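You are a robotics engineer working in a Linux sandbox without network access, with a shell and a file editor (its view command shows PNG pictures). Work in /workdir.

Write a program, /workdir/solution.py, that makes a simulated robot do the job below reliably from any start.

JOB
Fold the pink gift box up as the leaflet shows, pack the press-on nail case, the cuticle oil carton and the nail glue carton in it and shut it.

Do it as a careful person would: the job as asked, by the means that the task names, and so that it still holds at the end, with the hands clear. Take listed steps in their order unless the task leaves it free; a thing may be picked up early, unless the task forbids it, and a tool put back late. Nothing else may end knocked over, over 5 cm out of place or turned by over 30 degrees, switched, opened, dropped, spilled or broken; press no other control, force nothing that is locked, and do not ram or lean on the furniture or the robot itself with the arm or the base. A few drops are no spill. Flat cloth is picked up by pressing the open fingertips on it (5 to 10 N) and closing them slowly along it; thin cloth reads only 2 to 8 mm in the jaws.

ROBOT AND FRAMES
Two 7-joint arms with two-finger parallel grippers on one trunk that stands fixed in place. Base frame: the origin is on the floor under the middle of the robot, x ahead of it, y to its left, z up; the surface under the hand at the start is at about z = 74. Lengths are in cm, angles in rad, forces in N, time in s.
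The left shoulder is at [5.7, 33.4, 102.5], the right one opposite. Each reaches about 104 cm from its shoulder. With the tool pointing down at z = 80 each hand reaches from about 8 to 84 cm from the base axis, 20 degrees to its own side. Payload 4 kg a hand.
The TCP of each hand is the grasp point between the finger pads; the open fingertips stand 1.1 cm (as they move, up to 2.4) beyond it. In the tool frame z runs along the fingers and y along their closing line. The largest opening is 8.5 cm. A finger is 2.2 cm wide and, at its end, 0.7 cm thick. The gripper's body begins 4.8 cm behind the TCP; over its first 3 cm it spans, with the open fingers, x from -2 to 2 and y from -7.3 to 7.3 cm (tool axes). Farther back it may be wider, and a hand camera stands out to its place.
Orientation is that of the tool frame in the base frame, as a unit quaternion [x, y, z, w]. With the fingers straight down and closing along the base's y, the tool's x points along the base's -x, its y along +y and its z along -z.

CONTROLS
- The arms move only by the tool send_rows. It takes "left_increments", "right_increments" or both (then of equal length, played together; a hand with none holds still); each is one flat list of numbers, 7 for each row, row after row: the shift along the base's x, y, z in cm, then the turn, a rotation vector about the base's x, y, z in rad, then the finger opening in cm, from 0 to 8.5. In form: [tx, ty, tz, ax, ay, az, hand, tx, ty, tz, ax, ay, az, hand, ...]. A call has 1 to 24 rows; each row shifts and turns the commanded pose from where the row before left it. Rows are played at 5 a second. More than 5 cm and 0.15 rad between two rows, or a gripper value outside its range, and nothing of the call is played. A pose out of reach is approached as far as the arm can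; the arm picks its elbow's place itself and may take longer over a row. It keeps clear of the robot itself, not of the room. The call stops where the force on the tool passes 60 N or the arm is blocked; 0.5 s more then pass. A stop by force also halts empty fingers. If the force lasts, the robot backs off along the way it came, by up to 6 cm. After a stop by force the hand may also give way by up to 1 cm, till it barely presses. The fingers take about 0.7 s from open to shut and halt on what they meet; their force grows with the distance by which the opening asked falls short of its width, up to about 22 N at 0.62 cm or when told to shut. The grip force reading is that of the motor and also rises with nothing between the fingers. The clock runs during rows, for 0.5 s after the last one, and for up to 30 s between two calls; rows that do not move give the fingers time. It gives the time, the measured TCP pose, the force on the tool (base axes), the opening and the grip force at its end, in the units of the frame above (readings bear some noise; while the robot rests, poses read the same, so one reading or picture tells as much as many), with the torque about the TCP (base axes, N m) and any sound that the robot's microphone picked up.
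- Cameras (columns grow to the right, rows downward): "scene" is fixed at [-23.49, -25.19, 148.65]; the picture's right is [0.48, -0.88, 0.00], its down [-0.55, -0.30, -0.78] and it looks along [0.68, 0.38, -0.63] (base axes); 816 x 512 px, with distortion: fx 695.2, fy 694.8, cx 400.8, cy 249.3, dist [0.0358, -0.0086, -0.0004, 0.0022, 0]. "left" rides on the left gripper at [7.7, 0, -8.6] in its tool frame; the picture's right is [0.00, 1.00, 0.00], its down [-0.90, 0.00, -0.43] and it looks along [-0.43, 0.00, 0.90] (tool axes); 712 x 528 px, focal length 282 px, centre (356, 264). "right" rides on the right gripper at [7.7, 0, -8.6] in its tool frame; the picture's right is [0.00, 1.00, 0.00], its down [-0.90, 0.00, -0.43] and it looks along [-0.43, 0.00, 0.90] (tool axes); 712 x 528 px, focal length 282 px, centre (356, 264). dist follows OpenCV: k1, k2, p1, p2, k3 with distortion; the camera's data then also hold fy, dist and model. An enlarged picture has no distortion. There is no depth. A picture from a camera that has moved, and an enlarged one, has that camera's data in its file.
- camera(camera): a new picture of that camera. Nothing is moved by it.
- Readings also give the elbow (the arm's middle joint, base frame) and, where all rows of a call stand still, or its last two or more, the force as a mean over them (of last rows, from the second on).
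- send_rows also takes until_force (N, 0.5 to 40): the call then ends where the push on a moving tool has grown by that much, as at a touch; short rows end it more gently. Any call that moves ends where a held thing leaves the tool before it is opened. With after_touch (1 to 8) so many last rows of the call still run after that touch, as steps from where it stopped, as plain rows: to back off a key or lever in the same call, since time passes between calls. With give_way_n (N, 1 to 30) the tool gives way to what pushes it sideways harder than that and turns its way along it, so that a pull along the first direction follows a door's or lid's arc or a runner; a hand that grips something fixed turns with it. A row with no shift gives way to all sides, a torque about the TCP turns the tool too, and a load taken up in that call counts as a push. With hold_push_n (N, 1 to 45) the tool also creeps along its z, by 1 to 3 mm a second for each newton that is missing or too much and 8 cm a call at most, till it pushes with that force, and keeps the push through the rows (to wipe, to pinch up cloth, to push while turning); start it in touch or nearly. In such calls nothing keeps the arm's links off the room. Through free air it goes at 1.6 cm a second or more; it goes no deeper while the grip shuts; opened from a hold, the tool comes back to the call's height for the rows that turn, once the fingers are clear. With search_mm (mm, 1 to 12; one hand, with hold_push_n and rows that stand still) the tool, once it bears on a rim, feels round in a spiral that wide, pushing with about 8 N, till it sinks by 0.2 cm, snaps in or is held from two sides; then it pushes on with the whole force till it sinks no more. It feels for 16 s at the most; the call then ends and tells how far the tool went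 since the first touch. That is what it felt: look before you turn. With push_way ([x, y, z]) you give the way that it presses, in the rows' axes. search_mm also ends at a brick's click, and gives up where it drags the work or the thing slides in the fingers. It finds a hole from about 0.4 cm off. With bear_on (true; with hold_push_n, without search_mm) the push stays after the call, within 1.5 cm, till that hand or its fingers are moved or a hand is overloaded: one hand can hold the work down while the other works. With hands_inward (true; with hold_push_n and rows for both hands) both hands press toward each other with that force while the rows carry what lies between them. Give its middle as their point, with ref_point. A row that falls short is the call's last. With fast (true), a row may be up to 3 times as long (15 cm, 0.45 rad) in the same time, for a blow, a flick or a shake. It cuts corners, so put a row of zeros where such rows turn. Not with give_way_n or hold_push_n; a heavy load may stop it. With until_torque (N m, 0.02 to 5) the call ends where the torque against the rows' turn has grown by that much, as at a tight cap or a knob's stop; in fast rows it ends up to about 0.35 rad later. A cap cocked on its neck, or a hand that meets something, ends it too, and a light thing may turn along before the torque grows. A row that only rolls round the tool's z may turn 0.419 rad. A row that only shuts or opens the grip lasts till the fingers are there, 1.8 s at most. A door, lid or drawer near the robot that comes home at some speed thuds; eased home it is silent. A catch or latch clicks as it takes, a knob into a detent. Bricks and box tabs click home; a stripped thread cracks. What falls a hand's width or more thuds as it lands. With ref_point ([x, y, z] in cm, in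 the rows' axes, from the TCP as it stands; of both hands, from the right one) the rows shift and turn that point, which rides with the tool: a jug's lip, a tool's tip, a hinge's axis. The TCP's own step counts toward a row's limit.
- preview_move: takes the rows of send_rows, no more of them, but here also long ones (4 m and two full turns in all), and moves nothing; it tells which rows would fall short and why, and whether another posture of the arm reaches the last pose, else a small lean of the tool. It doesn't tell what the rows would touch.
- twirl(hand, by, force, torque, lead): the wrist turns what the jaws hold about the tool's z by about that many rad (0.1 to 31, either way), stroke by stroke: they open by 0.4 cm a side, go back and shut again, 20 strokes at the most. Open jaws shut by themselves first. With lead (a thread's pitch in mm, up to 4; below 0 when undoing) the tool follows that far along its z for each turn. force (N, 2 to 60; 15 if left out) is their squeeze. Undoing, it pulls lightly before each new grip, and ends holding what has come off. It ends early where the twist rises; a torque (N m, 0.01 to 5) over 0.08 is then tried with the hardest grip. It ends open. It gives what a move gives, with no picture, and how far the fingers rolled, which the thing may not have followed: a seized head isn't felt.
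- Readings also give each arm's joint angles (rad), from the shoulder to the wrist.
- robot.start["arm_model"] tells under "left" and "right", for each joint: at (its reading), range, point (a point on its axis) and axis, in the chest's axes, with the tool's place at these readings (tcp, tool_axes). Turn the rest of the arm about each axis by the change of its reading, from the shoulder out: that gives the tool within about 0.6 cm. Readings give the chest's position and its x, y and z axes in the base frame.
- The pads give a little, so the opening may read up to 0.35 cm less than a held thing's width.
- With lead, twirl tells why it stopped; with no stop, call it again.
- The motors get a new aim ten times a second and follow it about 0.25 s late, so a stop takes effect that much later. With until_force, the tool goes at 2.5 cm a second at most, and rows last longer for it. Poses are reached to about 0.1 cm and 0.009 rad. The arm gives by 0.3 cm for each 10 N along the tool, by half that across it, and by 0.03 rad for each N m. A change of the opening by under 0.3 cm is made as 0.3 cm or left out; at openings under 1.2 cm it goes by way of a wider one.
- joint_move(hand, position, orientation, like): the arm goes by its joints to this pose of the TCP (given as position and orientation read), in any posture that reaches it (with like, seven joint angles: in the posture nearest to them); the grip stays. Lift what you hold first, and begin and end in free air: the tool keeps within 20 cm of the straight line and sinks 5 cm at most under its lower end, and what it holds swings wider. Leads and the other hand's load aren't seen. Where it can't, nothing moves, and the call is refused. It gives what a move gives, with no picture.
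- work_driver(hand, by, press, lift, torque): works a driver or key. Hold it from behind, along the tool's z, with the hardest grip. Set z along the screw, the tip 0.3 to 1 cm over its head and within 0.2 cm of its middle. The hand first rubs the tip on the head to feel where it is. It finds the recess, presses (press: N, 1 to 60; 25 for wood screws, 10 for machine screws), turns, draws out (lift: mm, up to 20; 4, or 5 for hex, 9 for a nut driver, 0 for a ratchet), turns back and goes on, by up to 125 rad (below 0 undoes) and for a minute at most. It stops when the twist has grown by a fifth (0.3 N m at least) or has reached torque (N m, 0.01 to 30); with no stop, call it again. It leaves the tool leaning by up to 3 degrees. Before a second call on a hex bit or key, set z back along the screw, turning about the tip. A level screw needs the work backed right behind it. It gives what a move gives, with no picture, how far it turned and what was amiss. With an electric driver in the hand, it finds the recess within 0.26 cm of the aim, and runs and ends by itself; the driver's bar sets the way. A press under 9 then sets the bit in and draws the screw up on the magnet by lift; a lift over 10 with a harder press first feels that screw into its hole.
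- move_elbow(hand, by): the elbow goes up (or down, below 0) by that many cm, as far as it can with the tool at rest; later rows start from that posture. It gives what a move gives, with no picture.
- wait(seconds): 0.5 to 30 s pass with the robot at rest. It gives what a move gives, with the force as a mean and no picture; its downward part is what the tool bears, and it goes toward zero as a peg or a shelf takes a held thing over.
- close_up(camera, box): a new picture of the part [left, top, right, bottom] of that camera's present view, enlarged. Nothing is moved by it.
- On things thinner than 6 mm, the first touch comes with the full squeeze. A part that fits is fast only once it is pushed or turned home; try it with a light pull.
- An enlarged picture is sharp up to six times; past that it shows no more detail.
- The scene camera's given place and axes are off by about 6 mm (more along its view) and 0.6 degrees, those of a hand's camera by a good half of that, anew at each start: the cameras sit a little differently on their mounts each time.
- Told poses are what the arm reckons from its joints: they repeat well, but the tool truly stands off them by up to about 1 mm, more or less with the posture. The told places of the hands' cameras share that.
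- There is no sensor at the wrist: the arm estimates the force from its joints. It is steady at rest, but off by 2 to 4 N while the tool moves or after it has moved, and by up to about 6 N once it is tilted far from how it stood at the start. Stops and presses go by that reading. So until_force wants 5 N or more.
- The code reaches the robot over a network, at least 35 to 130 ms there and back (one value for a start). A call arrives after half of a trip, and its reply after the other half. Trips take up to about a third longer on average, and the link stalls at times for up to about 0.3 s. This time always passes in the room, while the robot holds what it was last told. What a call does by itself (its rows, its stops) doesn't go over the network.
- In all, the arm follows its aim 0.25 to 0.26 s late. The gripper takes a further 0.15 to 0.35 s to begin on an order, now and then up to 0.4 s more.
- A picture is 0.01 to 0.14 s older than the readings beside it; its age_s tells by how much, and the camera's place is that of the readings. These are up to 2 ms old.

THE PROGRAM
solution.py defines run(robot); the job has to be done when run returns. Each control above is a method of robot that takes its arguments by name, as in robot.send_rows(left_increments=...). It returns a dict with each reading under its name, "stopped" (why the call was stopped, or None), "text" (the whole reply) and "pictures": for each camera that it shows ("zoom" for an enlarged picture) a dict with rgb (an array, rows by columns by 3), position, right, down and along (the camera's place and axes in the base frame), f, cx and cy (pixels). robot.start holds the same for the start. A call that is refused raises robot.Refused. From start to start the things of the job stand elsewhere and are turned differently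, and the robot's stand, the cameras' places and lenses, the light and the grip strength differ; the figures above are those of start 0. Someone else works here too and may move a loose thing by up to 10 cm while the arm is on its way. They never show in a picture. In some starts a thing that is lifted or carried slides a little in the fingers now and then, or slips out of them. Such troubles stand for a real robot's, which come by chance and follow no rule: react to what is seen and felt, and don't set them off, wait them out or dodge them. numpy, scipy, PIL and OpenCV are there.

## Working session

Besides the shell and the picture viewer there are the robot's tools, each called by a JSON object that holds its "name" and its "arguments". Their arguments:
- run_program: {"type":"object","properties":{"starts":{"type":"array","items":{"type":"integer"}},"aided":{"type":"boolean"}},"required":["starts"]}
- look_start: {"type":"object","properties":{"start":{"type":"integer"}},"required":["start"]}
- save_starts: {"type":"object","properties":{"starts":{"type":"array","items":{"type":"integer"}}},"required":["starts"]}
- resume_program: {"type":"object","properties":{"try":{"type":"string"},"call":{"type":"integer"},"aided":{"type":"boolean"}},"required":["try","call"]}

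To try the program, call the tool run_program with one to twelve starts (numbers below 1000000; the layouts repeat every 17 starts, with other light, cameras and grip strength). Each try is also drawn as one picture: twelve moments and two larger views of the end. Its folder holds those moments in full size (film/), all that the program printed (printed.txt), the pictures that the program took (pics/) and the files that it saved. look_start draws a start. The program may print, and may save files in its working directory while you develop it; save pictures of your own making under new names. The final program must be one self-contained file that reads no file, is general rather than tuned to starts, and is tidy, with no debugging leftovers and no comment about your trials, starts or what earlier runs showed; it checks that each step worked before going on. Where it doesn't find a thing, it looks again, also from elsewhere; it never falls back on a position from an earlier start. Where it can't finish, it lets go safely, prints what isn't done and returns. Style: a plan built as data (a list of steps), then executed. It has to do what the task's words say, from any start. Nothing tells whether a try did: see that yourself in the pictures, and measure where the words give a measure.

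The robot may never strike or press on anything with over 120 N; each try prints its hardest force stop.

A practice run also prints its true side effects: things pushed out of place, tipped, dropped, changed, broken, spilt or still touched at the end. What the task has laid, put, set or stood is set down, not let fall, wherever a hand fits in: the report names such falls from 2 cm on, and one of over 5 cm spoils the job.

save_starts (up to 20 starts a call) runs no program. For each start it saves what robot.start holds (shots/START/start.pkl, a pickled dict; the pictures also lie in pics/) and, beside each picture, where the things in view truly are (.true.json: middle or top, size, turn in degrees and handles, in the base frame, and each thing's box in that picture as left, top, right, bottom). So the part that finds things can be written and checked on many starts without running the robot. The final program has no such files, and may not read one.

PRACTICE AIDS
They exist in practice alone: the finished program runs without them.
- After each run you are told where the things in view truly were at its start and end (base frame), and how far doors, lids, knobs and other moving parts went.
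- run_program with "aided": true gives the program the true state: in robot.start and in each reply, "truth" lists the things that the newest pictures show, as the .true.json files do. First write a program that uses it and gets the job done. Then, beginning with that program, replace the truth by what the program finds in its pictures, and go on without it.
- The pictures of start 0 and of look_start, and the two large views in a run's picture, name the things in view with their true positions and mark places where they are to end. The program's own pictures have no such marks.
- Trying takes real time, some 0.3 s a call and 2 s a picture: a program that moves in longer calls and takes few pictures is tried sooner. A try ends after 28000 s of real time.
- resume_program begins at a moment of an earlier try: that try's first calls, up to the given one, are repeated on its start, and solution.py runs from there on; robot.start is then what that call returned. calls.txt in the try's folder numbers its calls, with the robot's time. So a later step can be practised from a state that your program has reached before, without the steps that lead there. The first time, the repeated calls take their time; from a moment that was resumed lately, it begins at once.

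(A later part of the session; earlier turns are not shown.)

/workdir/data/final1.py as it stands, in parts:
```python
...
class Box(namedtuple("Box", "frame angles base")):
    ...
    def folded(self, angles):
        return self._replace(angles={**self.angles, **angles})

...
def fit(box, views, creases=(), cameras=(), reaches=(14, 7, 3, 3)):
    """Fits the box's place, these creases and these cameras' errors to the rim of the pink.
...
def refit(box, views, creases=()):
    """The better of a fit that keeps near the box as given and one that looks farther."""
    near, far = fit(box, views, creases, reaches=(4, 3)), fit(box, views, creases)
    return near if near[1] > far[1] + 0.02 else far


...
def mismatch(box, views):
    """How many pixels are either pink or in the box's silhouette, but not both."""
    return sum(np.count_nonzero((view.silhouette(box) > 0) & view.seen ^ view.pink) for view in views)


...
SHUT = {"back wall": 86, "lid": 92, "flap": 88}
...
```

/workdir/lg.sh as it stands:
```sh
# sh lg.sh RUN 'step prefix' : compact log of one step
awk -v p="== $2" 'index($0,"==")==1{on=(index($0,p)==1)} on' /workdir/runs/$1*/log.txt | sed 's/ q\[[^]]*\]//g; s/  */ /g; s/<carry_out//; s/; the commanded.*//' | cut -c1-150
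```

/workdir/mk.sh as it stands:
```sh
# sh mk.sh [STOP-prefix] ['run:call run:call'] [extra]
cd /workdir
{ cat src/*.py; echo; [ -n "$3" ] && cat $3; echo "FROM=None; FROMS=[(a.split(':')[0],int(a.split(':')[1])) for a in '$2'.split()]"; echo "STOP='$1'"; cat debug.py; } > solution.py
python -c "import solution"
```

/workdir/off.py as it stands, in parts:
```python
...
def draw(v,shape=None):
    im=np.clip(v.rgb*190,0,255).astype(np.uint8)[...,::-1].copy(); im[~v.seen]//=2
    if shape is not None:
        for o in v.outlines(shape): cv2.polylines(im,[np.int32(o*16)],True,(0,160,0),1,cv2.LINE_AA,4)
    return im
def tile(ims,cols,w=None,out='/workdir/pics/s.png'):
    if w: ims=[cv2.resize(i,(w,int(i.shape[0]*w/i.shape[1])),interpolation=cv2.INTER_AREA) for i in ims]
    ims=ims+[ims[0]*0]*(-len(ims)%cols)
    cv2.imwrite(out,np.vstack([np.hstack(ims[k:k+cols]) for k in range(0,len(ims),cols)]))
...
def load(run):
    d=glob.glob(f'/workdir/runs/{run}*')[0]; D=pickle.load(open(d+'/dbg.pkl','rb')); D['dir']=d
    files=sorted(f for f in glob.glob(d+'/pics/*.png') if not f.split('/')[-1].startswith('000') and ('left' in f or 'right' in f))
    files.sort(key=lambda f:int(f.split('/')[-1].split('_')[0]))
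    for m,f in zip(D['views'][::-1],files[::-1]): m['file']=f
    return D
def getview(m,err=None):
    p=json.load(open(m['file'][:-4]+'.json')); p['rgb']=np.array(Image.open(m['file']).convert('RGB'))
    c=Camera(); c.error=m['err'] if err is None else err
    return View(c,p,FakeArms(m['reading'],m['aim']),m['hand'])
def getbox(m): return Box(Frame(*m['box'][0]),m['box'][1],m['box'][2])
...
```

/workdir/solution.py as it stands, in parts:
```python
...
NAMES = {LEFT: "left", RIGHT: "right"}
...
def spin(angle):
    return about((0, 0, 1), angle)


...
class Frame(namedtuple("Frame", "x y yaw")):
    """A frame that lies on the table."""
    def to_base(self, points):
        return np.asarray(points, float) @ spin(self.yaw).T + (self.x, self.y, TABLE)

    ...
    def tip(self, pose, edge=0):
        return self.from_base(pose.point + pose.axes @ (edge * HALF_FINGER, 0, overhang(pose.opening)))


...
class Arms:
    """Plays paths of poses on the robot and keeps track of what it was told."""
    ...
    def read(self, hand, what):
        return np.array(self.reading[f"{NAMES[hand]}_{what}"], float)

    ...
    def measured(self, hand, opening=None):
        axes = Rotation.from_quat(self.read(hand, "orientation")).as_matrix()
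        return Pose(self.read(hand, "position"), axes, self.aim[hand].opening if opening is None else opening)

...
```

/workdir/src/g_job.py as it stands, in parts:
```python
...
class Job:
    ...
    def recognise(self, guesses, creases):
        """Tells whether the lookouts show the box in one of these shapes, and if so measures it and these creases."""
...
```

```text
truly, at the start (base frame, cm): pink gift box middle [41.2, 15.9, 74.1], turned -95.0 degrees; press-on nail case middle [39.8, -12.2, 75.6], turned -122.0 degrees; pink gift box inside top [41.4, 15.9, 74.3], turned -95.0 degrees; cuticle oil carton middle [35.6, -19.0, 75.8], turned 148.0 degrees; nail glue carton middle [32.0, -24.8, 75.6], turned 148.0 degrees; pink gift box left back ear middle [50.3, 25.4, 74.1], turned to 0.0 degrees (shut 90.0, open 0.0); pink gift box back wall middle [49.5, 15.2, 74.1], turned to -0.0 degrees (shut 90.0, open 0.0); pink gift box left lid wing middle [58.3, 23.8, 74.1], turned to 0.0 degrees (shut 90.0, open 0.0); pink gift box left side middle [42.1, 26.1, 74.1], turned to 0.0 degrees (shut 90.0, open 0.0); pink gift box lid middle [57.3, 14.5, 74.1], turned to -0.0 degrees (shut 90.0, open 0.0); pink gift box lid flap middle [64.6, 13.9, 74.1], turned to 0.0 degrees (shut 90.0, open 0.0); pink gift box right back ear middle [48.6, 4.9, 74.1], turned to 0.0 degrees (shut 90.0, open 0.0); pink gift box right lid wing middle [56.8, 5.3, 74.1], turned to 0.0 degrees (shut 90.0, open 0.0); pink gift box left front ear middle [33.5, 26.8, 74.1], turned to -0.0 degrees (shut 90.0, open 0.0); pink gift box front wall middle [32.9, 16.6, 74.1], turned to -0.0 degrees (shut 90.0, open 0.0); pink gift box right side middle [40.3, 5.6, 74.1], turned to 0.0 degrees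 (shut 90.0, open 0.0)
truly, at the end (base frame, cm): pink gift box middle [41.8, 7.6, 74.1], turned -84.0 degrees; pink gift box inside top [41.9, 7.6, 74.3], turned -84.0 degrees; pink gift box left lid wing middle [41.5, 15.2, 76.5], turned to 92.4 degrees (shut 90.0, open 0.0); pink gift box left side middle [40.9, 15.7, 76.3], turned to 89.8 degrees (shut 90.0, open 0.0); pink gift box right lid wing middle [43.1, 0.0, 76.5], turned to 91.5 degrees (shut 90.0, open 0.0); pink gift box right side middle [42.6, -0.5, 76.3], turned to 90.0 degrees (shut 90.0, open 0.0); pink gift box lid middle [42.5, 7.7, 78.1], turned to 96.0 degrees (shut 90.0, open 0.0); pink gift box wall top middle [35.9, 7.0, 78.4], turned to 92.2 degrees (shut 90.0, open 0.0); pink gift box back wall middle [48.0, 8.2, 76.3], turned to 87.3 degrees (shut 90.0, open 0.0); pink gift box inner wall middle [36.3, 7.0, 76.3], turned to 86.9 degrees (shut 90.0, open 0.0); pink gift box front wall middle [35.6, 7.0, 76.3], turned to 89.3 degrees (shut 90.0, open 0.0); pink gift box lid flap middle [36.8, 7.1, 76.1], turned to 83.4 degrees (shut 90.0, open 0.0); order board middle [36.0, -18.4, 74.4], turned 148.0 degrees; gift box leaflet middle [69.1, 48.2, 87.3], turned -96.0 degrees
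truly, parts that move: pink gift box left back ear turns from 90 (shut) to 0 (open) degrees: 0 at the start, -74.7 to 145.9 on the way, 89.4 at the end; pink gift box back wall turns from 90 (shut) to 0 (open) degrees: -0 at the start, -0.3 to 90.6 on the way, 87.3 at the end; pink gift box left lid wing turns from 90 (shut) to 0 (open) degrees: 0 at the start, 0 to 163.4 on the way, 92.4 at the end; pink gift box left side turns from 90 (shut) to 0 (open) degrees: 0 at the start, 0 to 159.6 on the way, 89.8 at the end; pink gift box lid turns from 90 (shut) to 0 (open) degrees: -0 at the start, -0.3 to 96.2 on the way, 96 at the end; pink gift box lid flap turns from 90 (shut) to 0 (open) degrees: 0 at the start, 0 to 99.2 on the way, 83.4 at the end; pink gift box right back ear turns from 90 (shut) to 0 (open) degrees: 0 at the start, -72 to 146.6 on the way, 89.4 at the end; pink gift box right lid wing turns from 90 (shut) to 0 (open) degrees: 0 at the start, 0 to 162.3 on the way, 91.5 at the end
raising the front wall: not done yet
folding the left wing: not done yet
packing the nail glue carton: the nail glue carton has slipped from the fingers
packing the nail glue carton: not done yet
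The box is folded, packed and shut.

start 256873: the program ran to its end; ended at 1101 s after 491 calls; force stops 1, the hardest at 60 N; side effects: none; picture: runs/091_start256873/film.png
truly, at the start (base frame, cm): pink gift box middle [42.5, 17.4, 74.1], turned -95.0 degrees; press-on nail case middle [48.3, -4.4, 75.6], turned -107.0 degrees; pink gift box inside top [42.7, 17.4, 74.3], turned -95.0 degrees; cuticle oil carton middle [46.0, -12.1, 75.8], turned 163.0 degrees; nail glue carton middle [44.0, -18.6, 75.6], turned 163.0 degrees; pink gift box back wall middle [50.8, 16.6, 74.1], turned to -0.0 degrees (shut 90.0, open 0.0); pink gift box left back ear middle [51.7, 26.9, 74.1], turned to 0.0 degrees (shut 90.0, open 0.0); pink gift box left side middle [43.5, 27.7, 74.1], turned to 0.0 degrees (shut 90.0, open 0.0); pink gift box left lid wing middle [59.7, 25.1, 74.1], turned to 0.0 degrees (shut 90.0, open 0.0); pink gift box lid middle [58.5, 15.9, 74.1], turned to -0.0 degrees (shut 90.0, open 0.0); pink gift box right back ear middle [49.7, 6.4, 74.1], turned to 0.0 degrees (shut 90.0, open 0.0); pink gift box front wall middle [34.2, 18.2, 74.1], turned to -0.0 degrees (shut 90.0, open 0.0); pink gift box left front ear middle [35.0, 28.5, 74.1], turned to -0.0 degrees (shut 90.0, open 0.0); pink gift box right side middle [41.5, 7.1, 74.1], turned to 0.0 degrees (shut 90.0, open 0.0); pink gift box right lid wing middle [57.9, 6.6, 74.1], turned to 0.0 degrees (shut 90.0, open 0.0); pink gift box lid flap middle [65.9, 15.2, 74.1], turned to 0.0 degrees (shut 90.0, open 0.0)
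truly, at the end (base frame, cm): pink gift box middle [42.0, 17.4, 74.1], turned -82.0 degrees; press-on nail case middle [41.8, 21.7, 75.1], turned -85.0 degrees; pink gift box inside top [42.2, 17.4, 74.3], turned -82.0 degrees; cuticle oil carton middle [42.1, 16.9, 75.3], turned -173.0 degrees; nail glue carton middle [42.6, 12.5, 75.1], turned -172.0 degrees; pink gift box left lid wing middle [47.9, 25.8, 83.3], turned to 93.1 degrees (shut 90.0, open 0.0); pink gift box lid flap middle [48.6, 18.2, 89.5], turned to 57.2 degrees (shut 90.0, open 0.0); pink gift box right lid wing middle [49.9, 10.7, 83.2], turned to 91.5 degrees (shut 90.0, open 0.0); pink gift box lid middle [50.5, 18.5, 83.1], turned to 44.0 degrees (shut 90.0, open 0.0); pink gift box right side middle [43.1, 9.3, 76.3], turned to 89.6 degrees (shut 90.0, open 0.0); pink gift box left side middle [40.9, 25.5, 76.3], turned to 89.6 degrees (shut 90.0, open 0.0); pink gift box left back ear middle [47.2, 23.8, 76.3], turned to 86.4 degrees (shut 90.0, open 0.0); pink gift box right back ear middle [48.7, 12.5, 76.3], turned to 86.4 degrees (shut 90.0, open 0.0); pink gift box wall top middle [36.2, 16.6, 78.4], turned to 90.8 degrees (shut 90.0, open 0.0); pink gift box back wall middle [49.5, 18.4, 75.8], turned to 50.1 degrees (shut 90.0, open 0.0); pink gift box inner wall middle [36.6, 16.6, 76.3], turned to 88.3 degrees (shut 90.0, open 0.0)
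truly, parts that move: pink gift box back wall turns from 90 (shut) to 0 (open) degrees: -0 at the start, -0.2 to 90.7 on the way, 50.1 at the end; pink gift box left back ear turns from 90 (shut) to 0 (open) degrees: 0 at the start, -74.6 to 146.8 on the way, 86.4 at the end; pink gift box left side turns from 90 (shut) to 0 (open) degrees: 0 at the start, 0 to 159.5 on the way, 89.6 at the end; pink gift box left lid wing turns from 90 (shut) to 0 (open) degrees: 0 at the start, 0 to 163.3 on the way, 93.1 at the end; pink gift box lid turns from 90 (shut) to 0 (open) degrees: -0 at the start, -0.2 to 78.7 on the way, 44 at the end; pink gift box right back ear turns from 90 (shut) to 0 (open) degrees: 0 at the start, -71.3 to 148.7 on the way, 86.4 at the end; pink gift box front wall turns from 90 (shut) to 0 (open) degrees: -0 at the start, -0.2 to 90.7 on the way, 89.3 at the end; pink gift box left front ear turns from 90 (shut) to 0 (open) degrees: -0 at the start, -74.6 to 145.2 on the way, 89.5 at the end
locking the front wall: not done yet
tucking the flap in: stopped in row 5 (right hand): the force on the tool passed its limit at 60 N (the readings are from after the stop); the commanded pose is now the measured one
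tucking the flap in: not done yet
tucking the flap in: the box is not under the hand
tucking the flap in: not done yet
tucking the flap in: the box is not under the hand
tucking the flap in: not done yet
tucking the flap in: the box is not under the hand
tucking the flap in: not done yet
tucking the flap in: the box is not under the hand
tucking the flap in: not done yet
tucking the flap in: the box is not under the hand
tucking the flap in: not done yet
Giving up: tucking the flap in did not work.
Not done: tucking the flap in, pressing the lid home

start 260471: the program ran to its end; ended at 974 s after 425 calls; force stops 0; side effects: none; picture: runs/091_start260471/film.png
truly, at the start (base frame, cm): pink gift box middle [43.3, 17.3, 74.1], turned -96.0 degrees; press-on nail case middle [44.7, -20.9, 75.6], turned 171.0 degrees; pink gift box inside top [43.4, 17.3, 74.3], turned -96.0 degrees; cuticle oil carton middle [36.8, -19.6, 75.8], turned 81.0 degrees; nail glue carton middle [30.1, -18.6, 75.6], turned 81.0 degrees; pink gift box back wall middle [51.5, 16.4, 74.1], turned to -0.0 degrees (shut 90.0, open 0.0); pink gift box lid middle [59.3, 15.6, 74.1], turned to -0.0 degrees (shut 90.0, open 0.0); pink gift box right back ear middle [50.4, 6.2, 74.1], turned to 0.0 degrees (shut 90.0, open 0.0); pink gift box left back ear middle [52.6, 26.7, 74.1], turned to 0.0 degrees (shut 90.0, open 0.0); pink gift box right lid wing middle [58.6, 6.3, 74.1], turned to 0.0 degrees (shut 90.0, open 0.0); pink gift box left lid wing middle [60.5, 24.8, 74.1], turned to 0.0 degrees (shut 90.0, open 0.0); pink gift box right side middle [42.2, 7.0, 74.1], turned to 0.0 degrees (shut 90.0, open 0.0); pink gift box left side middle [44.4, 27.6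, 74.1], turned to 0.0 degrees (shut 90.0, open 0.0); pink gift box lid flap middle [66.6, 14.8, 74.1], turned to 0.0 degrees (shut 90.0, open 0.0); pink gift box front wall middle [35.0, 18.2, 74.1], turned to -0.0 degrees (shut 90.0, open 0.0); pink gift box wall top middle [32.5, 18.4, 74.1], turned to -0.0 degrees (shut 90.0, open 0.0)
truly, at the end (base frame, cm): pink gift box middle [45.1, 12.3, 74.1], turned -84.0 degrees; pink gift box inside top [45.3, 12.3, 74.3], turned -84.0 degrees; pink gift box left lid wing middle [44.9, 19.9, 76.5], turned to 92.5 degrees (shut 90.0, open 0.0); pink gift box left side middle [44.3, 20.4, 76.3], turned to 89.8 degrees (shut 90.0, open 0.0); pink gift box right lid wing middle [46.4, 4.7, 76.5], turned to 89.6 degrees (shut 90.0, open 0.0); pink gift box right side middle [45.9, 4.2, 76.3], turned to 89.8 degrees (shut 90.0, open 0.0); pink gift box lid middle [45.8, 12.3, 78.1], turned to 96.0 degrees (shut 90.0, open 0.0); pink gift box wall top middle [39.3, 11.7, 78.4], turned to 90.6 degrees (shut 90.0, open 0.0); pink gift box back wall middle [51.3, 12.9, 76.3], turned to 87.3 degrees (shut 90.0, open 0.0); pink gift box inner wall middle [39.6, 11.7, 76.3], turned to 89.8 degrees (shut 90.0, open 0.0); pink gift box front wall middle [39.0, 11.7, 76.3], turned to 89.4 degrees (shut 90.0, open 0.0); pink gift box lid flap middle [40.1, 11.8, 76.1], turned to 81.8 degrees (shut 90.0, open 0.0); order board middle [37.6, -19.7, 74.4], turned 81.0 degrees; gift box leaflet middle [66.6, 53.6, 87.3], turned -97.0 degrees
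truly, parts that move: pink gift box back wall turns from 90 (shut) to 0 (open) degrees: -0 at the start, -0.2 to 90.7 on the way, 87.3 at the end; pink gift box lid turns from 90 (shut) to 0 (open) degrees: -0 at the start, -0.2 to 96.2 on the way, 96 at the end; pink gift box right back ear turns from 90 (shut) to 0 (open) degrees: 0 at the start, -70.1 to 146.9 on the way, 89.4 at the end; pink gift box left back ear turns from 90 (shut) to 0 (open) degrees: 0 at the start, -74.4 to 146 on the way, 89.4 at the end; pink gift box right lid wing turns from 90 (shut) to 0 (open) degrees: 0 at the start, 0 to 158.5 on the way, 89.6 at the end; pink gift box left lid wing turns from 90 (shut) to 0 (open) degrees: 0 at the start, 0 to 163.3 on the way, 92.5 at the end; pink gift box right side turns from 90 (shut) to 0 (open) degrees: 0 at the start, 0 to 158.2 on the way, 89.8 at the end; pink gift box left side turns from 90 (shut) to 0 (open) degrees: 0 at the start, 0 to 159.5 on the way, 89.8 at the end
The box is folded, packed and shut.
```

```bash
cd /workdir; d=runs/091_start256873; cat $d/printed.txt | head -5; sed -n '425,450p' $d/calls.txt | cut -c1-160; ls $d/pics | grep png | tail -32 | tr '\n' ' '; ls $d/film
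```

```text
locking the front wall: not done yet
tucking the flap in: stopped in row 5 (right hand): the force on the tool passed its limit at 60 N (the readings are from after the stop); the commanded pose is now the measured one
tucking the flap in: not done yet
tucking the flap in: the box is not under the hand
tucking the flap in: not done yet
425 954.8 s send_rows
426 957.1 s send_rows
427 959.0 s send_rows
428 964.4 s send_rows
429 966.2 s send_rows
430 967.7 s send_rows
431 969.9 s send_rows
432 973.6 s send_rows
433 975.0 s send_rows
434 976.5 s send_rows
435 978.1 s send_rows
436 979.2 s send_rows
437 980.8 s send_rows
438 985.9 s joint_move
439 986.8 s send_rows
440 989.0 s send_rows
441 995.1 s joint_move
442 995.2 s camera
443 995.3 s camera
444 1000.6 s send_rows
445 1002.1 s send_rows
446 1002.9 s send_rows
447 1006.7 s send_rows
448 1007.5 s send_rows
449 1008.4 s send_rows
450 1009.4 s joint_move
400_right.png 402_right.png 404_right.png 411_left.png 413_right.png 424_left.png 425_right.png 427_right.png 429_right.png 436_left.png 438_right.png 446_left.png 447_right.png 449_right.png 451_right.png 458_left.png 460_right.png 467_left.png 468_right.png 474_left.png 493_left.png 494_right.png 506_left.png 507_right.png 515_left.png 516_right.png 525_left.png 526_right.png 534_left.png 535_right.png 543_left.png 544_right.png 00_0s.png
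01_55s.png
02_81s.png
03_123s.png
04_181s.png
05_262s.png
06_333s.png
07_467s.png
08_652s.png
09_854s.png
10_955s.png
11_1101s.png
```

```bash
cd /workdir; sh mk.sh; echo built
```

```text
built
```

{"name": "run_program", "arguments": {"starts": [256873]}}

```text
start 256873: the program ran to its end; ended at 979 s after 439 calls; force stops 0; side effects: none; picture: runs/092_start256873/film.png
truly, at the start (base frame, cm): pink gift box middle [42.5, 17.4, 74.1], turned -95.0 degrees; press-on nail case middle [48.3, -4.4, 75.6], turned -107.0 degrees; pink gift box inside top [42.7, 17.4, 74.3], turned -95.0 degrees; cuticle oil carton middle [46.0, -12.1, 75.8], turned 163.0 degrees; nail glue carton middle [44.0, -18.6, 75.6], turned 163.0 degrees; pink gift box back wall middle [50.8, 16.6, 74.1], turned to -0.0 degrees (shut 90.0, open 0.0); pink gift box left back ear middle [51.7, 26.9, 74.1], turned to 0.0 degrees (shut 90.0, open 0.0); pink gift box left side middle [43.5, 27.7, 74.1], turned to 0.0 degrees (shut 90.0, open 0.0); pink gift box left lid wing middle [59.7, 25.1, 74.1], turned to 0.0 degrees (shut 90.0, open 0.0); pink gift box lid middle [58.5, 15.9, 74.1], turned to -0.0 degrees (shut 90.0, open 0.0); pink gift box right back ear middle [49.7, 6.4, 74.1], turned to 0.0 degrees (shut 90.0, open 0.0); pink gift box front wall middle [34.2, 18.2, 74.1], turned to -0.0 degrees (shut 90.0, open 0.0); pink gift box left front ear middle [35.0, 28.5, 74.1], turned to -0.0 degrees (shut 90.0, open 0.0); pink gift box right side middle [41.5, 7.1, 74.1], turned to 0.0 degrees (shut 90.0, open 0.0); pink gift box right lid wing middle [57.9, 6.6, 74.1], turned to 0.0 degrees (shut 90.0, open 0.0); pink gift box lid flap middle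 [65.9, 15.2, 74.1], turned to 0.0 degrees (shut 90.0, open 0.0)
truly, at the end (base frame, cm): pink gift box middle [44.1, 17.8, 74.1], turned -84.0 degrees; pink gift box inside top [44.2, 17.8, 74.3], turned -84.0 degrees; pink gift box left lid wing middle [43.8, 25.4, 76.5], turned to 93.5 degrees (shut 90.0, open 0.0); pink gift box left side middle [43.2, 25.9, 76.3], turned to 90.5 degrees (shut 90.0, open 0.0); pink gift box right lid wing middle [45.4, 10.2, 76.5], turned to 92.2 degrees (shut 90.0, open 0.0); pink gift box right side middle [44.9, 9.7, 76.3], turned to 89.8 degrees (shut 90.0, open 0.0); pink gift box lid middle [44.8, 17.8, 78.1], turned to 96.0 degrees (shut 90.0, open 0.0); pink gift box wall top middle [38.3, 17.1, 78.4], turned to 90.8 degrees (shut 90.0, open 0.0); pink gift box inner wall middle [38.6, 17.2, 76.3], turned to 89.8 degrees (shut 90.0, open 0.0); pink gift box back wall middle [50.3, 18.4, 76.3], turned to 87.3 degrees (shut 90.0, open 0.0); pink gift box front wall middle [37.9, 17.1, 76.3], turned to 89.4 degrees (shut 90.0, open 0.0); pink gift box lid flap middle [39.0, 17.2, 76.1], turned to 81.6 degrees (shut 90.0, open 0.0); order board middle [46.2, -11.3, 74.4], turned 163.0 degrees; gift box leaflet middle [75.6, 57.8, 87.3], turned -86.0 degrees
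truly, parts that move: pink gift box back wall turns from 90 (shut) to 0 (open) degrees: -0 at the start, -0.2 to 90.6 on the way, 87.3 at the end; pink gift box left back ear turns from 90 (shut) to 0 (open) degrees: 0 at the start, -75.1 to 148.2 on the way, 89.4 at the end; pink gift box left side turns from 90 (shut) to 0 (open) degrees: 0 at the start, 0 to 159.7 on the way, 90.5 at the end; pink gift box left lid wing turns from 90 (shut) to 0 (open) degrees: 0 at the start, 0 to 164.5 on the way, 93.5 at the end; pink gift box lid turns from 90 (shut) to 0 (open) degrees: -0 at the start, -0.1 to 96.2 on the way, 96 at the end; pink gift box right back ear turns from 90 (shut) to 0 (open) degrees: 0 at the start, -69.8 to 147.4 on the way, 89.4 at the end; pink gift box front wall turns from 90 (shut) to 0 (open) degrees: -0 at the start, -0 to 90.7 on the way, 89.4 at the end; pink gift box left front ear turns from 90 (shut) to 0 (open) degrees: -0 at the start, -75.1 to 147 on the way, 89.6 at the end
packing the cuticle oil carton: the cuticle oil carton is not between the fingers
packing the cuticle oil carton: not done yet
The box is folded, packed and shut.
calls 439 t 979 real 545
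```

```bash
cd /workdir; d=runs/091_start256873; python - <<'E'
import cv2,numpy as np
d='runs/091_start256873/'
ims=[cv2.imread(d+'pics/'+n+'.png')[:330,130:600] for n in ('467_left','468_right','474_left','493_left','494_right','507_right')]
f=cv2.imread(d+'film/10_955s.png'); print(f.shape)
top=np.hstack(ims[:3]); mid=np.hstack(ims[3:])
cv2.imwrite('pics/s.png',np.vstack([top,mid]))
E
sed -n '410,432p' $d/calls.txt | tr '\n' ';'; sh lg.sh 092 tucking | cut -c1-110
```

```text
(400, 640, 3)
410 925.0 s camera;411 926.7 s send_rows;412 930.2 s send_rows;413 931.5 s send_rows;414 932.7 s send_rows;415 934.1 s send_rows;416 939.5 s joint_move;417 939.6 s camera;418 939.7 s camera;419 944.0 s send_rows;420 945.5 s send_rows;421 946.3 s send_rows;422 949.9 s send_rows;423 951.4 s send_rows;424 951.5 s camera;425 954.8 s send_rows;426 957.1 s send_rows;427 959.0 s send_rows;428 964.4 s send_rows;429 966.2 s send_rows;430 967.7 s send_rows;431 969.9 s send_rows;432 973.6 s send_rows;== tucking the flap in
395 swing<come<hold r[14.36 5.13 22.1 ] F[-1. 1. -1.] w0.0/16.5 gap9.0 
396 come<hold<tuck_flap r[ 0.99 -6.45 11.27] F[ 0. 0. -1.] w0.0/16.3 gap12.9 
397 hold<tuck_flap r[ 1.03 -6.37 9.24] F[-1. 1. -0.] w0.0/16.2 gap13.1 
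398 feel<lower<hold r[ 0.95 -6.41 4.4 ] F[-1. 0. 0.] w0.0/11.1 gap9.0 stopped in row 15 (right hand): the forc
399 shift<bear<hold r[ 0.94 -6.2 4.35] F[ 3. -5. 25.] w0.0/11.1 gap9.0 
401 swing<come<tuck_flap l[-13.13 6.87 21.98] F[0. 3. 2.] w0.0/17.0 gap9.0 
402 come<tuck_flap l[-1.2 20.6 17.64] F[-0. -1. 4.] w0.0/16.9 gap9.0 
403 tuck_flap l[-1.27 20.64 8.67] F[2. 2. 3.] w0.0/17.5 gap9.0 
404 tuck_flap l[-1.14 4.86 9.1 ] F[2. 3. 7.] w0.0/17.1 gap6.0 
405 tuck_flap l[-1.25 5.64 5.08] F[ 2. 2. 12.] w0.0/17.1 gap8.5 
406 shift<bear<tuck_flap l[-1.26 5.9 4.96] F[ 1. 3. 30.] w0.0/16.8 gap8.8 
407 tuck_flap r[ 1.17 -7.26 10.28] F[ 0. -3. 1.] w0.0/15.9 gap10.8 
408 tuck_flap r[ 1.22 -5.98 5.48] F[-0. -4. 2.] w0.0/15.8 gap7.2 
409 tuck_flap r[ 1.23 -6.07 4.7 ] F[-2. -3. 3.] w0.0/16.3 gap6.9 
410 shift<bear<tuck_flap r[ 1.25 -5.97 4.55] F[ 5. -5. 20.] w0.0/16.0 gap6.9 
411 tuck_flap l[-1.57 0.41 5.25] F[0. 3. 5.] w0.0/17.0 gap2.7 
412 tuck_flap r[ 1.17 -9.25 9.62] F[-1. -1. 0.] w0.0/16.1 gap7.9 
413 tuck_flap l[-1.52 1.06 7.32] F[1. 0. 1.] w0.0/17.4 gap6.9 
414 shift<rise<retire r[ 1.15 -9.2 9.84] F[-0. -2. 0.] w0.0/16.1 gap7.0 
415 retire<withdraw r[13.75 4.55 21.79] F[-1. -1. -1.] w0.0/16.2 gap12.2 
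416 station<retire<withdraw r[13.65 4.26 22. ] F[-1. -3. 0.] w0.0/15.6 gap12.0 
417 shift<rise<retire l[-1.59 1.12 10.18] F[1. 2. 1.] w0.0/17.5 gap11.1 
418 retire<withdraw l[-13.45 5.74 22.41] F[ 2. -1. 3.] w0.0/17.5 gap9.0 
419 station<retire<withdraw l[-13.2 6.82 21.99] F[-1. 2. 3.] w0.0/17.1 gap9.0 
#421 tucking the flap in: bw~84 lid~145 flap~88 @44,18,-84 g((2.7), 411) F(30, 406)
```

View /workdir/pics/s.png

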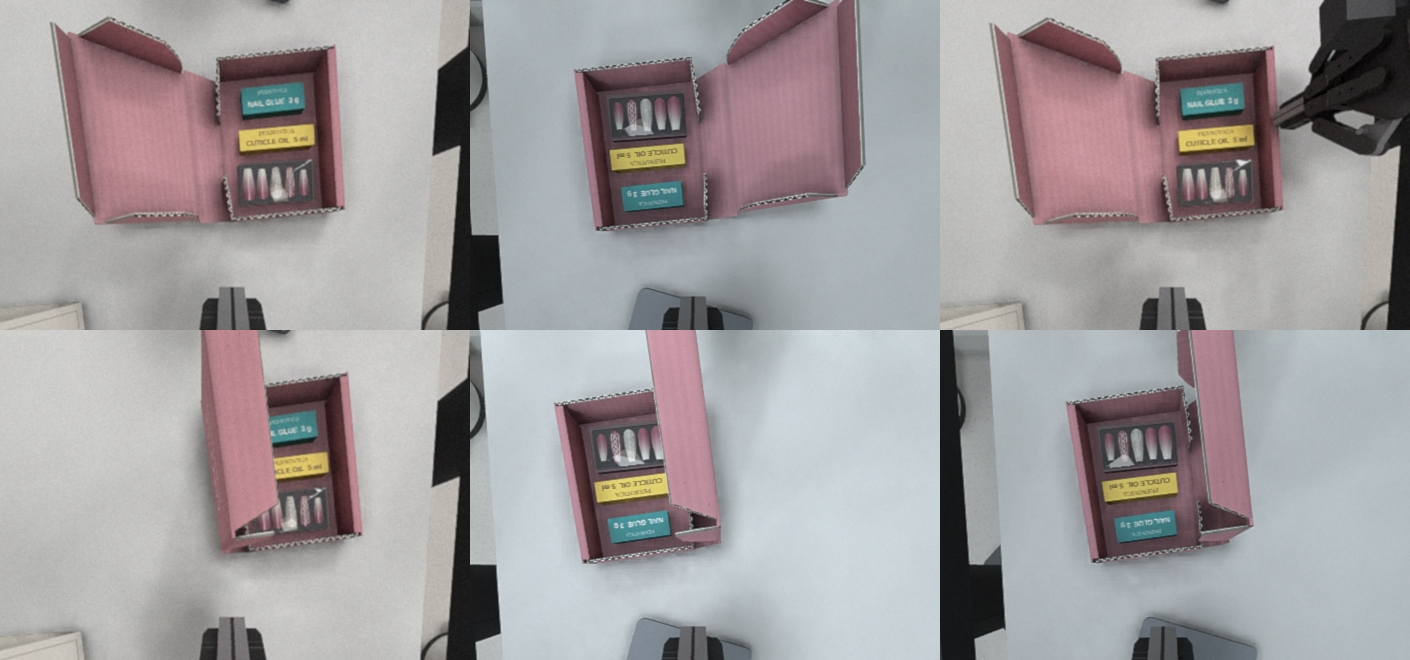

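```bash
cd /workdir; { cat src/*.py; cat <<'E'

def run(robot):
    np.set_printoptions(precision=2,suppress=True)
    A=Arms(robot); F=Frame(42.0,17.4,-82)
    for h in NAMES: print(NAMES[h],F.tip(A.measured(h,0.0)),spin(82)@A.read(h,'wrist_force'),A.read(h,'position'))
    print(robot.start['stopped'])
    for c in 'left','right': robot.camera(camera=c)
    p=robot.start; cam=robot.camera(camera='scene')['pictures']['scene']
    q=F.to_base((0,0,5))-cam['position']; u,v=[cam['f']*q@cam[a]/(q@cam['along'])+cam[c] for a,c in(('right','cx'),('down','cy'))]
    robot.close_up(camera='scene',box=[int(u-90),int(v-60),int(u+90),int(v+60)])
E
} > solution.py
```

```text
(no output)
```

{"name": "resume_program", "arguments": {"try": "091_start256873", "call": 434}}

```text
start 256873: the program ran to its end; ended at 977 s after 4 calls; force stops 0; side effects: nail box front is still touched; nail box roll is still touched; nail box back is still touched; nail box lid is still touched; nail box flap is still touched; picture: runs/093_start256873/film.png
truly, at the start (base frame, cm): pink gift box middle [42.5, 17.4, 74.1], turned -95.0 degrees; press-on nail case middle [48.3, -4.4, 75.6], turned -107.0 degrees; pink gift box inside top [42.7, 17.4, 74.3], turned -95.0 degrees; cuticle oil carton middle [46.0, -12.1, 75.8], turned 163.0 degrees; nail glue carton middle [44.0, -18.6, 75.6], turned 163.0 degrees; pink gift box back wall middle [50.8, 16.6, 74.1], turned to -0.0 degrees (shut 90.0, open 0.0); pink gift box left back ear middle [51.7, 26.9, 74.1], turned to 0.0 degrees (shut 90.0, open 0.0); pink gift box left side middle [43.5, 27.7, 74.1], turned to 0.0 degrees (shut 90.0, open 0.0); pink gift box left lid wing middle [59.7, 25.1, 74.1],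 turned to 0.0 degrees (shut 90.0, open 0.0); pink gift box lid middle [58.5, 15.9, 74.1], turned to -0.0 degrees (shut 90.0, open 0.0); pink gift box right back ear middle [49.7, 6.4, 74.1], turned to 0.0 degrees (shut 90.0, open 0.0); pink gift box front wall middle [34.2, 18.2, 74.1], turned to -0.0 degrees (shut 90.0, open 0.0); pink gift box left front ear middle [35.0, 28.5, 74.1], turned to -0.0 degrees (shut 90.0, open 0.0); pink gift box right side middle [41.5, 7.1, 74.1], turned to 0.0 degrees (shut 90.0, open 0.0); pink gift box right lid wing middle [57.9, 6.6, 74.1], turned to 0.0 degrees (shut 90.0, open 0.0); pink gift box lid flap middle [65.9, 15.2, 74.1], turned to 0.0 degrees (shut 90.0, open 0.0)
truly, at the end (base frame, cm): pink gift box middle [43.9, 17.7, 74.1], turned -84.0 degrees; nail glue carton middle [44.3, 12.8, 75.1], turned -174.0 degrees; pink gift box lid flap middle [39.2, 17.2, 79.9], turned to 92.6 degrees (shut 90.0, open 0.0); pink gift box wall top middle [38.1, 17.1, 78.4], turned to 91.0 degrees (shut 90.0, open 0.0); pink gift box front wall middle [37.8, 17.1, 76.3], turned to 90.1 degrees (shut 90.0, open 0.0); pink gift box back wall middle [50.2, 18.3, 76.3], turned to 85.2 degrees (shut 90.0, open 0.0); pink gift box inner wall middle [38.5, 17.1, 76.3], turned to 88.0 degrees (shut 90.0, open 0.0); pink gift box right front ear middle [38.6, 11.7, 76.3], turned to 89.6 degrees (shut 90.0, open 0.0); pink gift box lid middle [45.0, 17.8, 80.0], turned to 78.7 degrees (shut 90.0, open 0.0); pink gift box left lid wing middle [43.6, 25.3, 78.6], turned to 93.1 degrees (shut 90.0, open 0.0); pink gift box right back ear middle [50.3, 12.5, 76.3], turned to 89.2 degrees (shut 90.0, open 0.0); pink gift box right lid wing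 middle [45.0, 10.1, 78.6], turned to 91.5 degrees (shut 90.0, open 0.0); pink gift box right side middle [44.7, 9.5, 76.3], turned to 89.6 degrees (shut 90.0, open 0.0); pink gift box left side middle [43.1, 25.8, 76.3], turned to 89.7 degrees (shut 90.0, open 0.0); order board middle [46.2, -11.3, 74.4], turned 163.0 degrees; gift box leaflet middle [75.6, 57.8, 87.3], turned -86.0 degrees
truly, parts that move: pink gift box back wall turns from 90 (shut) to 0 (open) degrees: -0 at the start, -0.2 to 90.7 on the way, 85.2 at the end; pink gift box left back ear turns from 90 (shut) to 0 (open) degrees: 0 at the start, -74.6 to 146.8 on the way, 89.2 at the end; pink gift box left side turns from 90 (shut) to 0 (open) degrees: 0 at the start, 0 to 159.5 on the way, 89.7 at the end; pink gift box left lid wing turns from 90 (shut) to 0 (open) degrees: 0 at the start, 0 to 163.3 on the way, 93.1 at the end; pink gift box lid turns from 90 (shut) to 0 (open) degrees: -0 at the start, -0.2 to 78.7 on the way, 78.7 at the end; pink gift box right back ear turns from 90 (shut) to 0 (open) degrees: 0 at the start, -71.3 to 148.7 on the way, 89.2 at the end; pink gift box front wall turns from 90 (shut) to 0 (open) degrees: -0 at the start, -0.2 to 90.7 on the way, 90.1 at the end; pink gift box left front ear turns from 90 (shut) to 0 (open) degrees: -0 at the start, -74.6 to 145.2 on the way, 89.6 at the end
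left [-0.86  7.67  4.93] [ 0.1   0.69 28.8 ] [50.47 20.16 80.92]
right [ 1.01 -4.36  4.52] [ 4.8  -6.83 19.9 ] [37.42 15.04 80.74]
None
```

```bash
cd /workdir; ls runs/093_start256873/pics | tr '\n' ' '; python - <<'E'
import cv2,numpy as np,glob
fs=sorted(glob.glob('runs/093_start256873/pics/*.png')); 
z=cv2.imread([f for f in fs if 'zoom' in f][-1]); l=cv2.imread([f for f in fs if 'left' in f][-1]); r=cv2.imread([f for f in fs if 'right' in f][-1])
R=lambda i:cv2.resize(i,(int(i.shape[1]*400/i.shape[0]),400))
cv2.imwrite('pics/s.png',np.hstack([R(z),R(l),R(r)]))
E
for d in runs/08[78]* runs/092*; do sh lg.sh ${d##*/} tucking | grep -A1 'shift<bear<tuck_flap r' | sed 's/shift<bear<tuck_flap//; s/tuck_flap//; s/ w0[^ ]*//; s/gap.*//' | tr '\n' ' '; echo; done | head -26
```

```text
487_left.json 487_left.png 488_right.json 488_right.png 489_scene.json 489_scene.png 490_zoom.json 490_zoom.png 396  r[ 1.2 -5.99 4.54] F[ 5. -5. 19.]  397  l[-1.55 0.41 4.99] F[-3. 1. 2.]  
419  r[ 1.18 -6.08 4.61] F[ 5. -6. 21.]  420  l[-1.45 0.89 5.36] F[-3. 6. 13.]  
415  r[ 1.17 -5.94 4.55] F[ 5. -3. 20.]  416  l[-1.56 0.5 5.47] F[1. 2. 8.]  
397  r[ 1.27 -6.04 4.54] F[ 5. -6. 19.]  398  l[-1.59 0.51 5.28] F[-4. 1. 10.]  

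399  r[ 1.22 -6.02 4.49] F[12. -7. 21.]  400  l[-1.47 0.36 5.01] F[-1. 2. 1.]  
393  r[ 1.15 -6.01 4.56] F[ 6. -8. 22.]  394  l[-1.43 0.42 5.56] F[-1. 3. 11.]  
398  r[ 1.15 -6. 4.54] F[ 5. -5. 20.]  399  l[-1.5 0.32 4.87] F[-3. -1. 2.]  
397  r[ 1.12 -6.08 4.58] F[ 4. -6. 20.]  398  l[-1.61 0.5 5.38] F[-0. 0. 12.]  
423  r[ 1.16 -6.03 4.57] F[ 6. -8. 21.]  424  l[-1.63 0.54 4.86] F[0. 2. 3.]  
397  r[ 1.13 -6.06 4.54] F[ 7. -7. 21.]  398  l[-1.56 0.34 4.9 ] F[2. 3. 2.]  
399  r[ 1.25 -6.03 4.52] F[ 7. -6. 21.]  400  l[-1.53 0.46 5.37] F[-1. -1. 8.]  
397  r[ 1.19 -5.97 4.59] F[ 7. -4. 20.]  398  l[-1.6 0.41 5.04] F[-2. 1. 2.]  
400  r[ 1.17 -6.04 4.49] F[ 3. -7. 20.]  401  l[-1.56 0.32 4.89] F[4. 2. 4.]  
416  r[ 1.16 -6.05 4.58] F[ 7. -6. 21.]  417  l[-1.54 0.33 4.83] F[-1. 1. 4.]  
396  r[ 1.18 -6.01 4.58] F[ 5. -6. 21.]  397  l[-1.44 0.33 4.93] F[1. 1. 4.]  
401  r[ 1.11 -5.99 4.51] F[ 3. -7. 20.]  402  l[-1.49 0.27 4.88] F[-1. 2. 3.]  
396  r[ 1.16 -6.04 4.59] F[ 7. -5. 20.]  397  l[-1.56 0.41 5.48] F[-4. 1. 12.]  
418  r[ 1.25 -6. 4.53] F[ 7. -6. 21.]  419  l[-1.46 0.4 5.32] F[-1. 1. 5.]  
395  r[ 1.23 -6. 4.56] F[ 7. -3. 20.]  396  l[-1.53 0.43 5.45] F[-1. 0. 9.]  
413  r[ 1.17 -6.1 4.49] F[ 6. -8. 22.]  414  l[-1.56 0.67 5.52] F[-2. 2. 13.]  
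396  r[ 1.16 -5.97 4.58] F[ 4. -5. 19.]  397  l[-1.53 0.68 5.29] F[-1. 5. 6.]  
397  r[ 1.25 -5.96 4.59] F[ 8. -5. 19.]  398  l[-1.52 0.3 4.9 ] F[-1. -2. 2.]  

410  r[ 1.25 -5.97 4.55] F[ 5. -5. 20.]  411  l[-1.57 0.41 5.25] F[0. 3. 5.]  
```

View /workdir/pics/s.png

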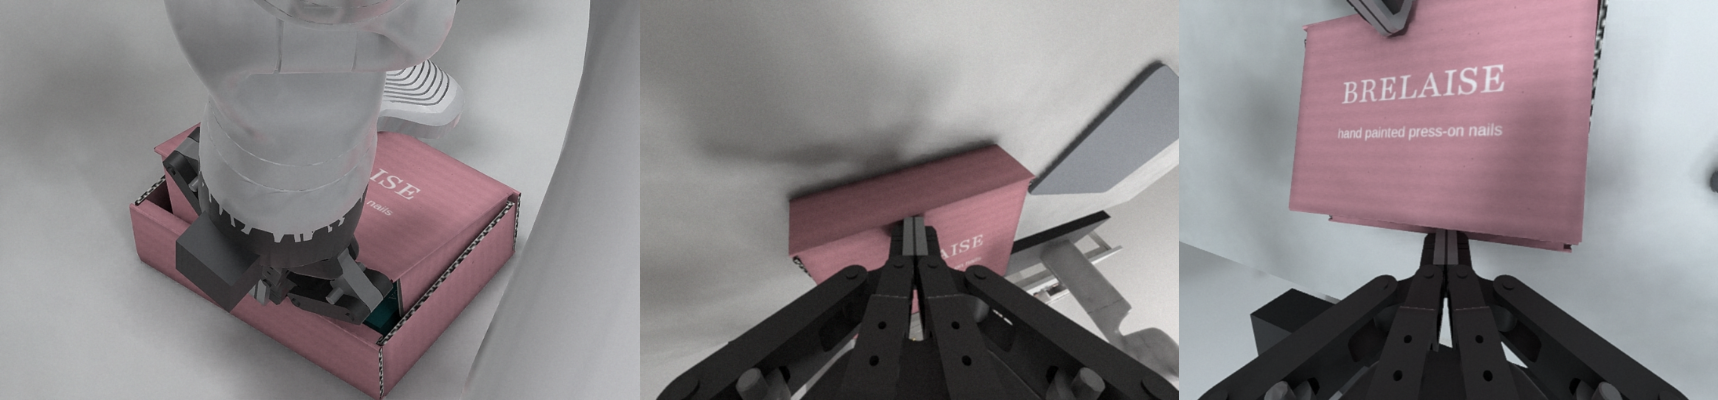

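{"name": "resume_program", "arguments": {"try": "091_start256873", "call": 435}}

```text
start 256873: the program ran to its end; ended at 978 s after 4 calls; force stops 1, the hardest at 60 N; side effects: nail box roll is still touched; nail box lid is still touched; nail box flap is still touched; picture: runs/094_start256873/film.png
truly, at the start (base frame, cm): pink gift box middle [42.5, 17.4, 74.1], turned -95.0 degrees; press-on nail case middle [48.3, -4.4, 75.6], turned -107.0 degrees; pink gift box inside top [42.7, 17.4, 74.3], turned -95.0 degrees; cuticle oil carton middle [46.0, -12.1, 75.8], turned 163.0 degrees; nail glue carton middle [44.0, -18.6, 75.6], turned 163.0 degrees; pink gift box back wall middle [50.8, 16.6, 74.1], turned to -0.0 degrees (shut 90.0, open 0.0); pink gift box left back ear middle [51.7, 26.9, 74.1], turned to 0.0 degrees (shut 90.0, open 0.0); pink gift box left side middle [43.5, 27.7, 74.1], turned to 0.0 degrees (shut 90.0, open 0.0); pink gift box left lid wing middle [59.7, 25.1, 74.1], turned to 0.0 degrees (shut 90.0, open 0.0); pink gift box lid middle [58.5, 15.9, 74.1], turned to -0.0 degrees (shut 90.0, open 0.0); pink gift box right back ear middle [49.7, 6.4, 74.1], turned to 0.0 degrees (shut 90.0, open 0.0); pink gift box front wall middle [34.2, 18.2, 74.1], turned to -0.0 degrees (shut 90.0, open 0.0); pink gift box left front ear middle [35.0, 28.5, 74.1], turned to -0.0 degrees (shut 90.0, open 0.0); pink gift box right side middle [41.5, 7.1, 74.1], turned to 0.0 degrees (shut 90.0, open 0.0); pink gift box right lid wing middle [57.9, 6.6, 74.1], turned to 0.0 degrees (shut 90.0, open 0.0); pink gift box lid flap middle [65.9, 15.2, 74.1], turned to 0.0 degrees (shut 90.0, open 0.0)
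truly, at the end (base frame, cm): pink gift box middle [43.7, 17.8, 74.1], turned -84.0 degrees; nail glue carton middle [44.2, 12.9, 75.1], turned -173.0 degrees; pink gift box lid flap middle [39.0, 17.2, 80.0], turned to 96.4 degrees (shut 90.0, open 0.0); pink gift box wall top middle [37.9, 17.1, 78.4], turned to 90.8 degrees (shut 90.0, open 0.0); pink gift box front wall middle [37.6, 17.1, 76.3], turned to 89.3 degrees (shut 90.0, open 0.0); pink gift box inner wall middle [38.3, 17.2, 76.3], turned to 88.3 degrees (shut 90.0, open 0.0); pink gift box back wall middle [50.0, 18.5, 76.3], turned to 87.2 degrees (shut 90.0, open 0.0); pink gift box right front ear middle [38.5, 11.7, 76.3], turned to 89.5 degrees (shut 90.0, open 0.0); pink gift box lid middle [44.7, 17.9, 80.1], turned to 75.9 degrees (shut 90.0, open 0.0); pink gift box right back ear middle [50.2, 12.7, 76.3], turned to 89.3 degrees (shut 90.0, open 0.0); pink gift box left lid wing middle [43.1, 25.4, 78.7], turned to 93.1 degrees (shut 90.0, open 0.0); pink gift box right lid wing middle [44.8, 10.2, 78.7], turned to 91.5 degrees (shut 90.0, open 0.0); pink gift box right side middle [44.7, 9.7, 76.3], turned to 89.6 degrees (shut 90.0, open 0.0); pink gift box left side middle [42.8, 25.9, 76.3], turned to 89.7 degrees (shut 90.0, open 0.0); order board middle [46.2, -11.3, 74.4], turned 163.0 degrees; gift box leaflet middle [75.6, 57.8, 87.3], turned -86.0 degrees
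truly, parts that move: pink gift box back wall turns from 90 (shut) to 0 (open) degrees: -0 at the start, -0 to 87.2 on the way, 87.2 at the end; pink gift box left back ear turns from 90 (shut) to 0 (open) degrees: 0 at the start, 0 to 0 on the way, 0 at the end; pink gift box left side turns from 90 (shut) to 0 (open) degrees: 0 at the start, 0 to 89.7 on the way, 89.7 at the end; pink gift box left lid wing turns from 90 (shut) to 0 (open) degrees: 0 at the start, 0 to 93.1 on the way, 93.1 at the end; pink gift box lid turns from 90 (shut) to 0 (open) degrees: -0 at the start, -0 to 78.7 on the way, 75.9 at the end; pink gift box right back ear turns from 90 (shut) to 0 (open) degrees: 0 at the start, 0 to 89.3 on the way, 89.3 at the end; pink gift box front wall turns from 90 (shut) to 0 (open) degrees: -0 at the start, -0 to 90.1 on the way, 89.3 at the end; pink gift box left front ear turns from 90 (shut) to 0 (open) degrees: -0 at the start, -0 to -0 on the way, -0 at the end
left [-1.07  7.28  5.09] [-0.91  2.15  5.4 ] [50.04 20.3  81.09]
right [ 0.94 -4.44  4.63] [-0.16 -3.31  2.  ] [37.32 15.09 80.85]
stopped in row 5 (right hand): the force on the tool passed its limit at 60 N (the readings are from after the stop); the commanded pose is now the measured one
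```

```bash
cd /workdir; cat > t13.py <<'E'
from off import *
D=load('092'); M=[m for m in D['views'] if m['step'].startswith('packing the nail glue') and m['by']=='recognise'][-2:]
def views(names):
    out=[]
    for m,n in zip(M,names): m=dict(m); m['file']=f'/workdir/runs/091_start256873/pics/{n}.png'; out.append(getview(m))
    return out
b=getbox(M[0]); b=fit(b,views(['467_left','468_right']))[0]; print(b.frame,{k:round(b.angles.get(k,0)) for k in SHUT})
class J(Job):
    def __init__(s,V,box): s.V=V; s.box=box
    def view(s,h): return s.V[h>0]
ims=[]
for names in (['493_left','494_right'],['506_left','507_right']):
    V=views(names); j=J(V,b); u={'back wall':88,'lid':88,'flap':88}; before=b.folded({k:b.angles.get(k,0) for k in u})
    print(j.recognise([b.folded(u),before],list(u)),np.round(j.box.frame,1),{k:round(j.box.angles.get(k,0)) for k in SHUT},fit(j.box,V,reaches=(3,))[1],mismatch(j.box,V))
    t=j.box._replace(frame=Frame(42,17.4,-82)).folded({'back wall':50,'lid':44,'flap':57}); r=refit(t,V,list(u)); print(' true',r[1],mismatch(r[0],V),np.round(r[0].frame,1),{k:round(r[0].angles.get(k,0)) for k in SHUT})
    b=j.box; ims+=[draw(v,b)[:330,130:600] for v in V]
tile(ims,4,400)
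E
python t13.py
```

```text
Frame(x=np.float64(43.79336526945612), y=np.float64(17.597763337372566), yaw=np.float64(-84.73299173959079)) {'back wall': 43, 'lid': 0, 'flap': 56}
True [ 44.8  17.8 -82.5] {'back wall': 90, 'lid': 5, 'flap': 47} 0.6576354679802956 30414
 true 0.8294117647058824 22397 [ 42.1  17.5 -82.1] {'back wall': 52, 'lid': 42, 'flap': 60}
True [ 45.4  17.9 -82.6] {'back wall': 98, 'lid': -1, 'flap': 51} 0.5917721518987342 33776
 true 0.804945054945055 25293 [ 41.9  17.5 -82.5] {'back wall': 51, 'lid': 42, 'flap': 58}
```

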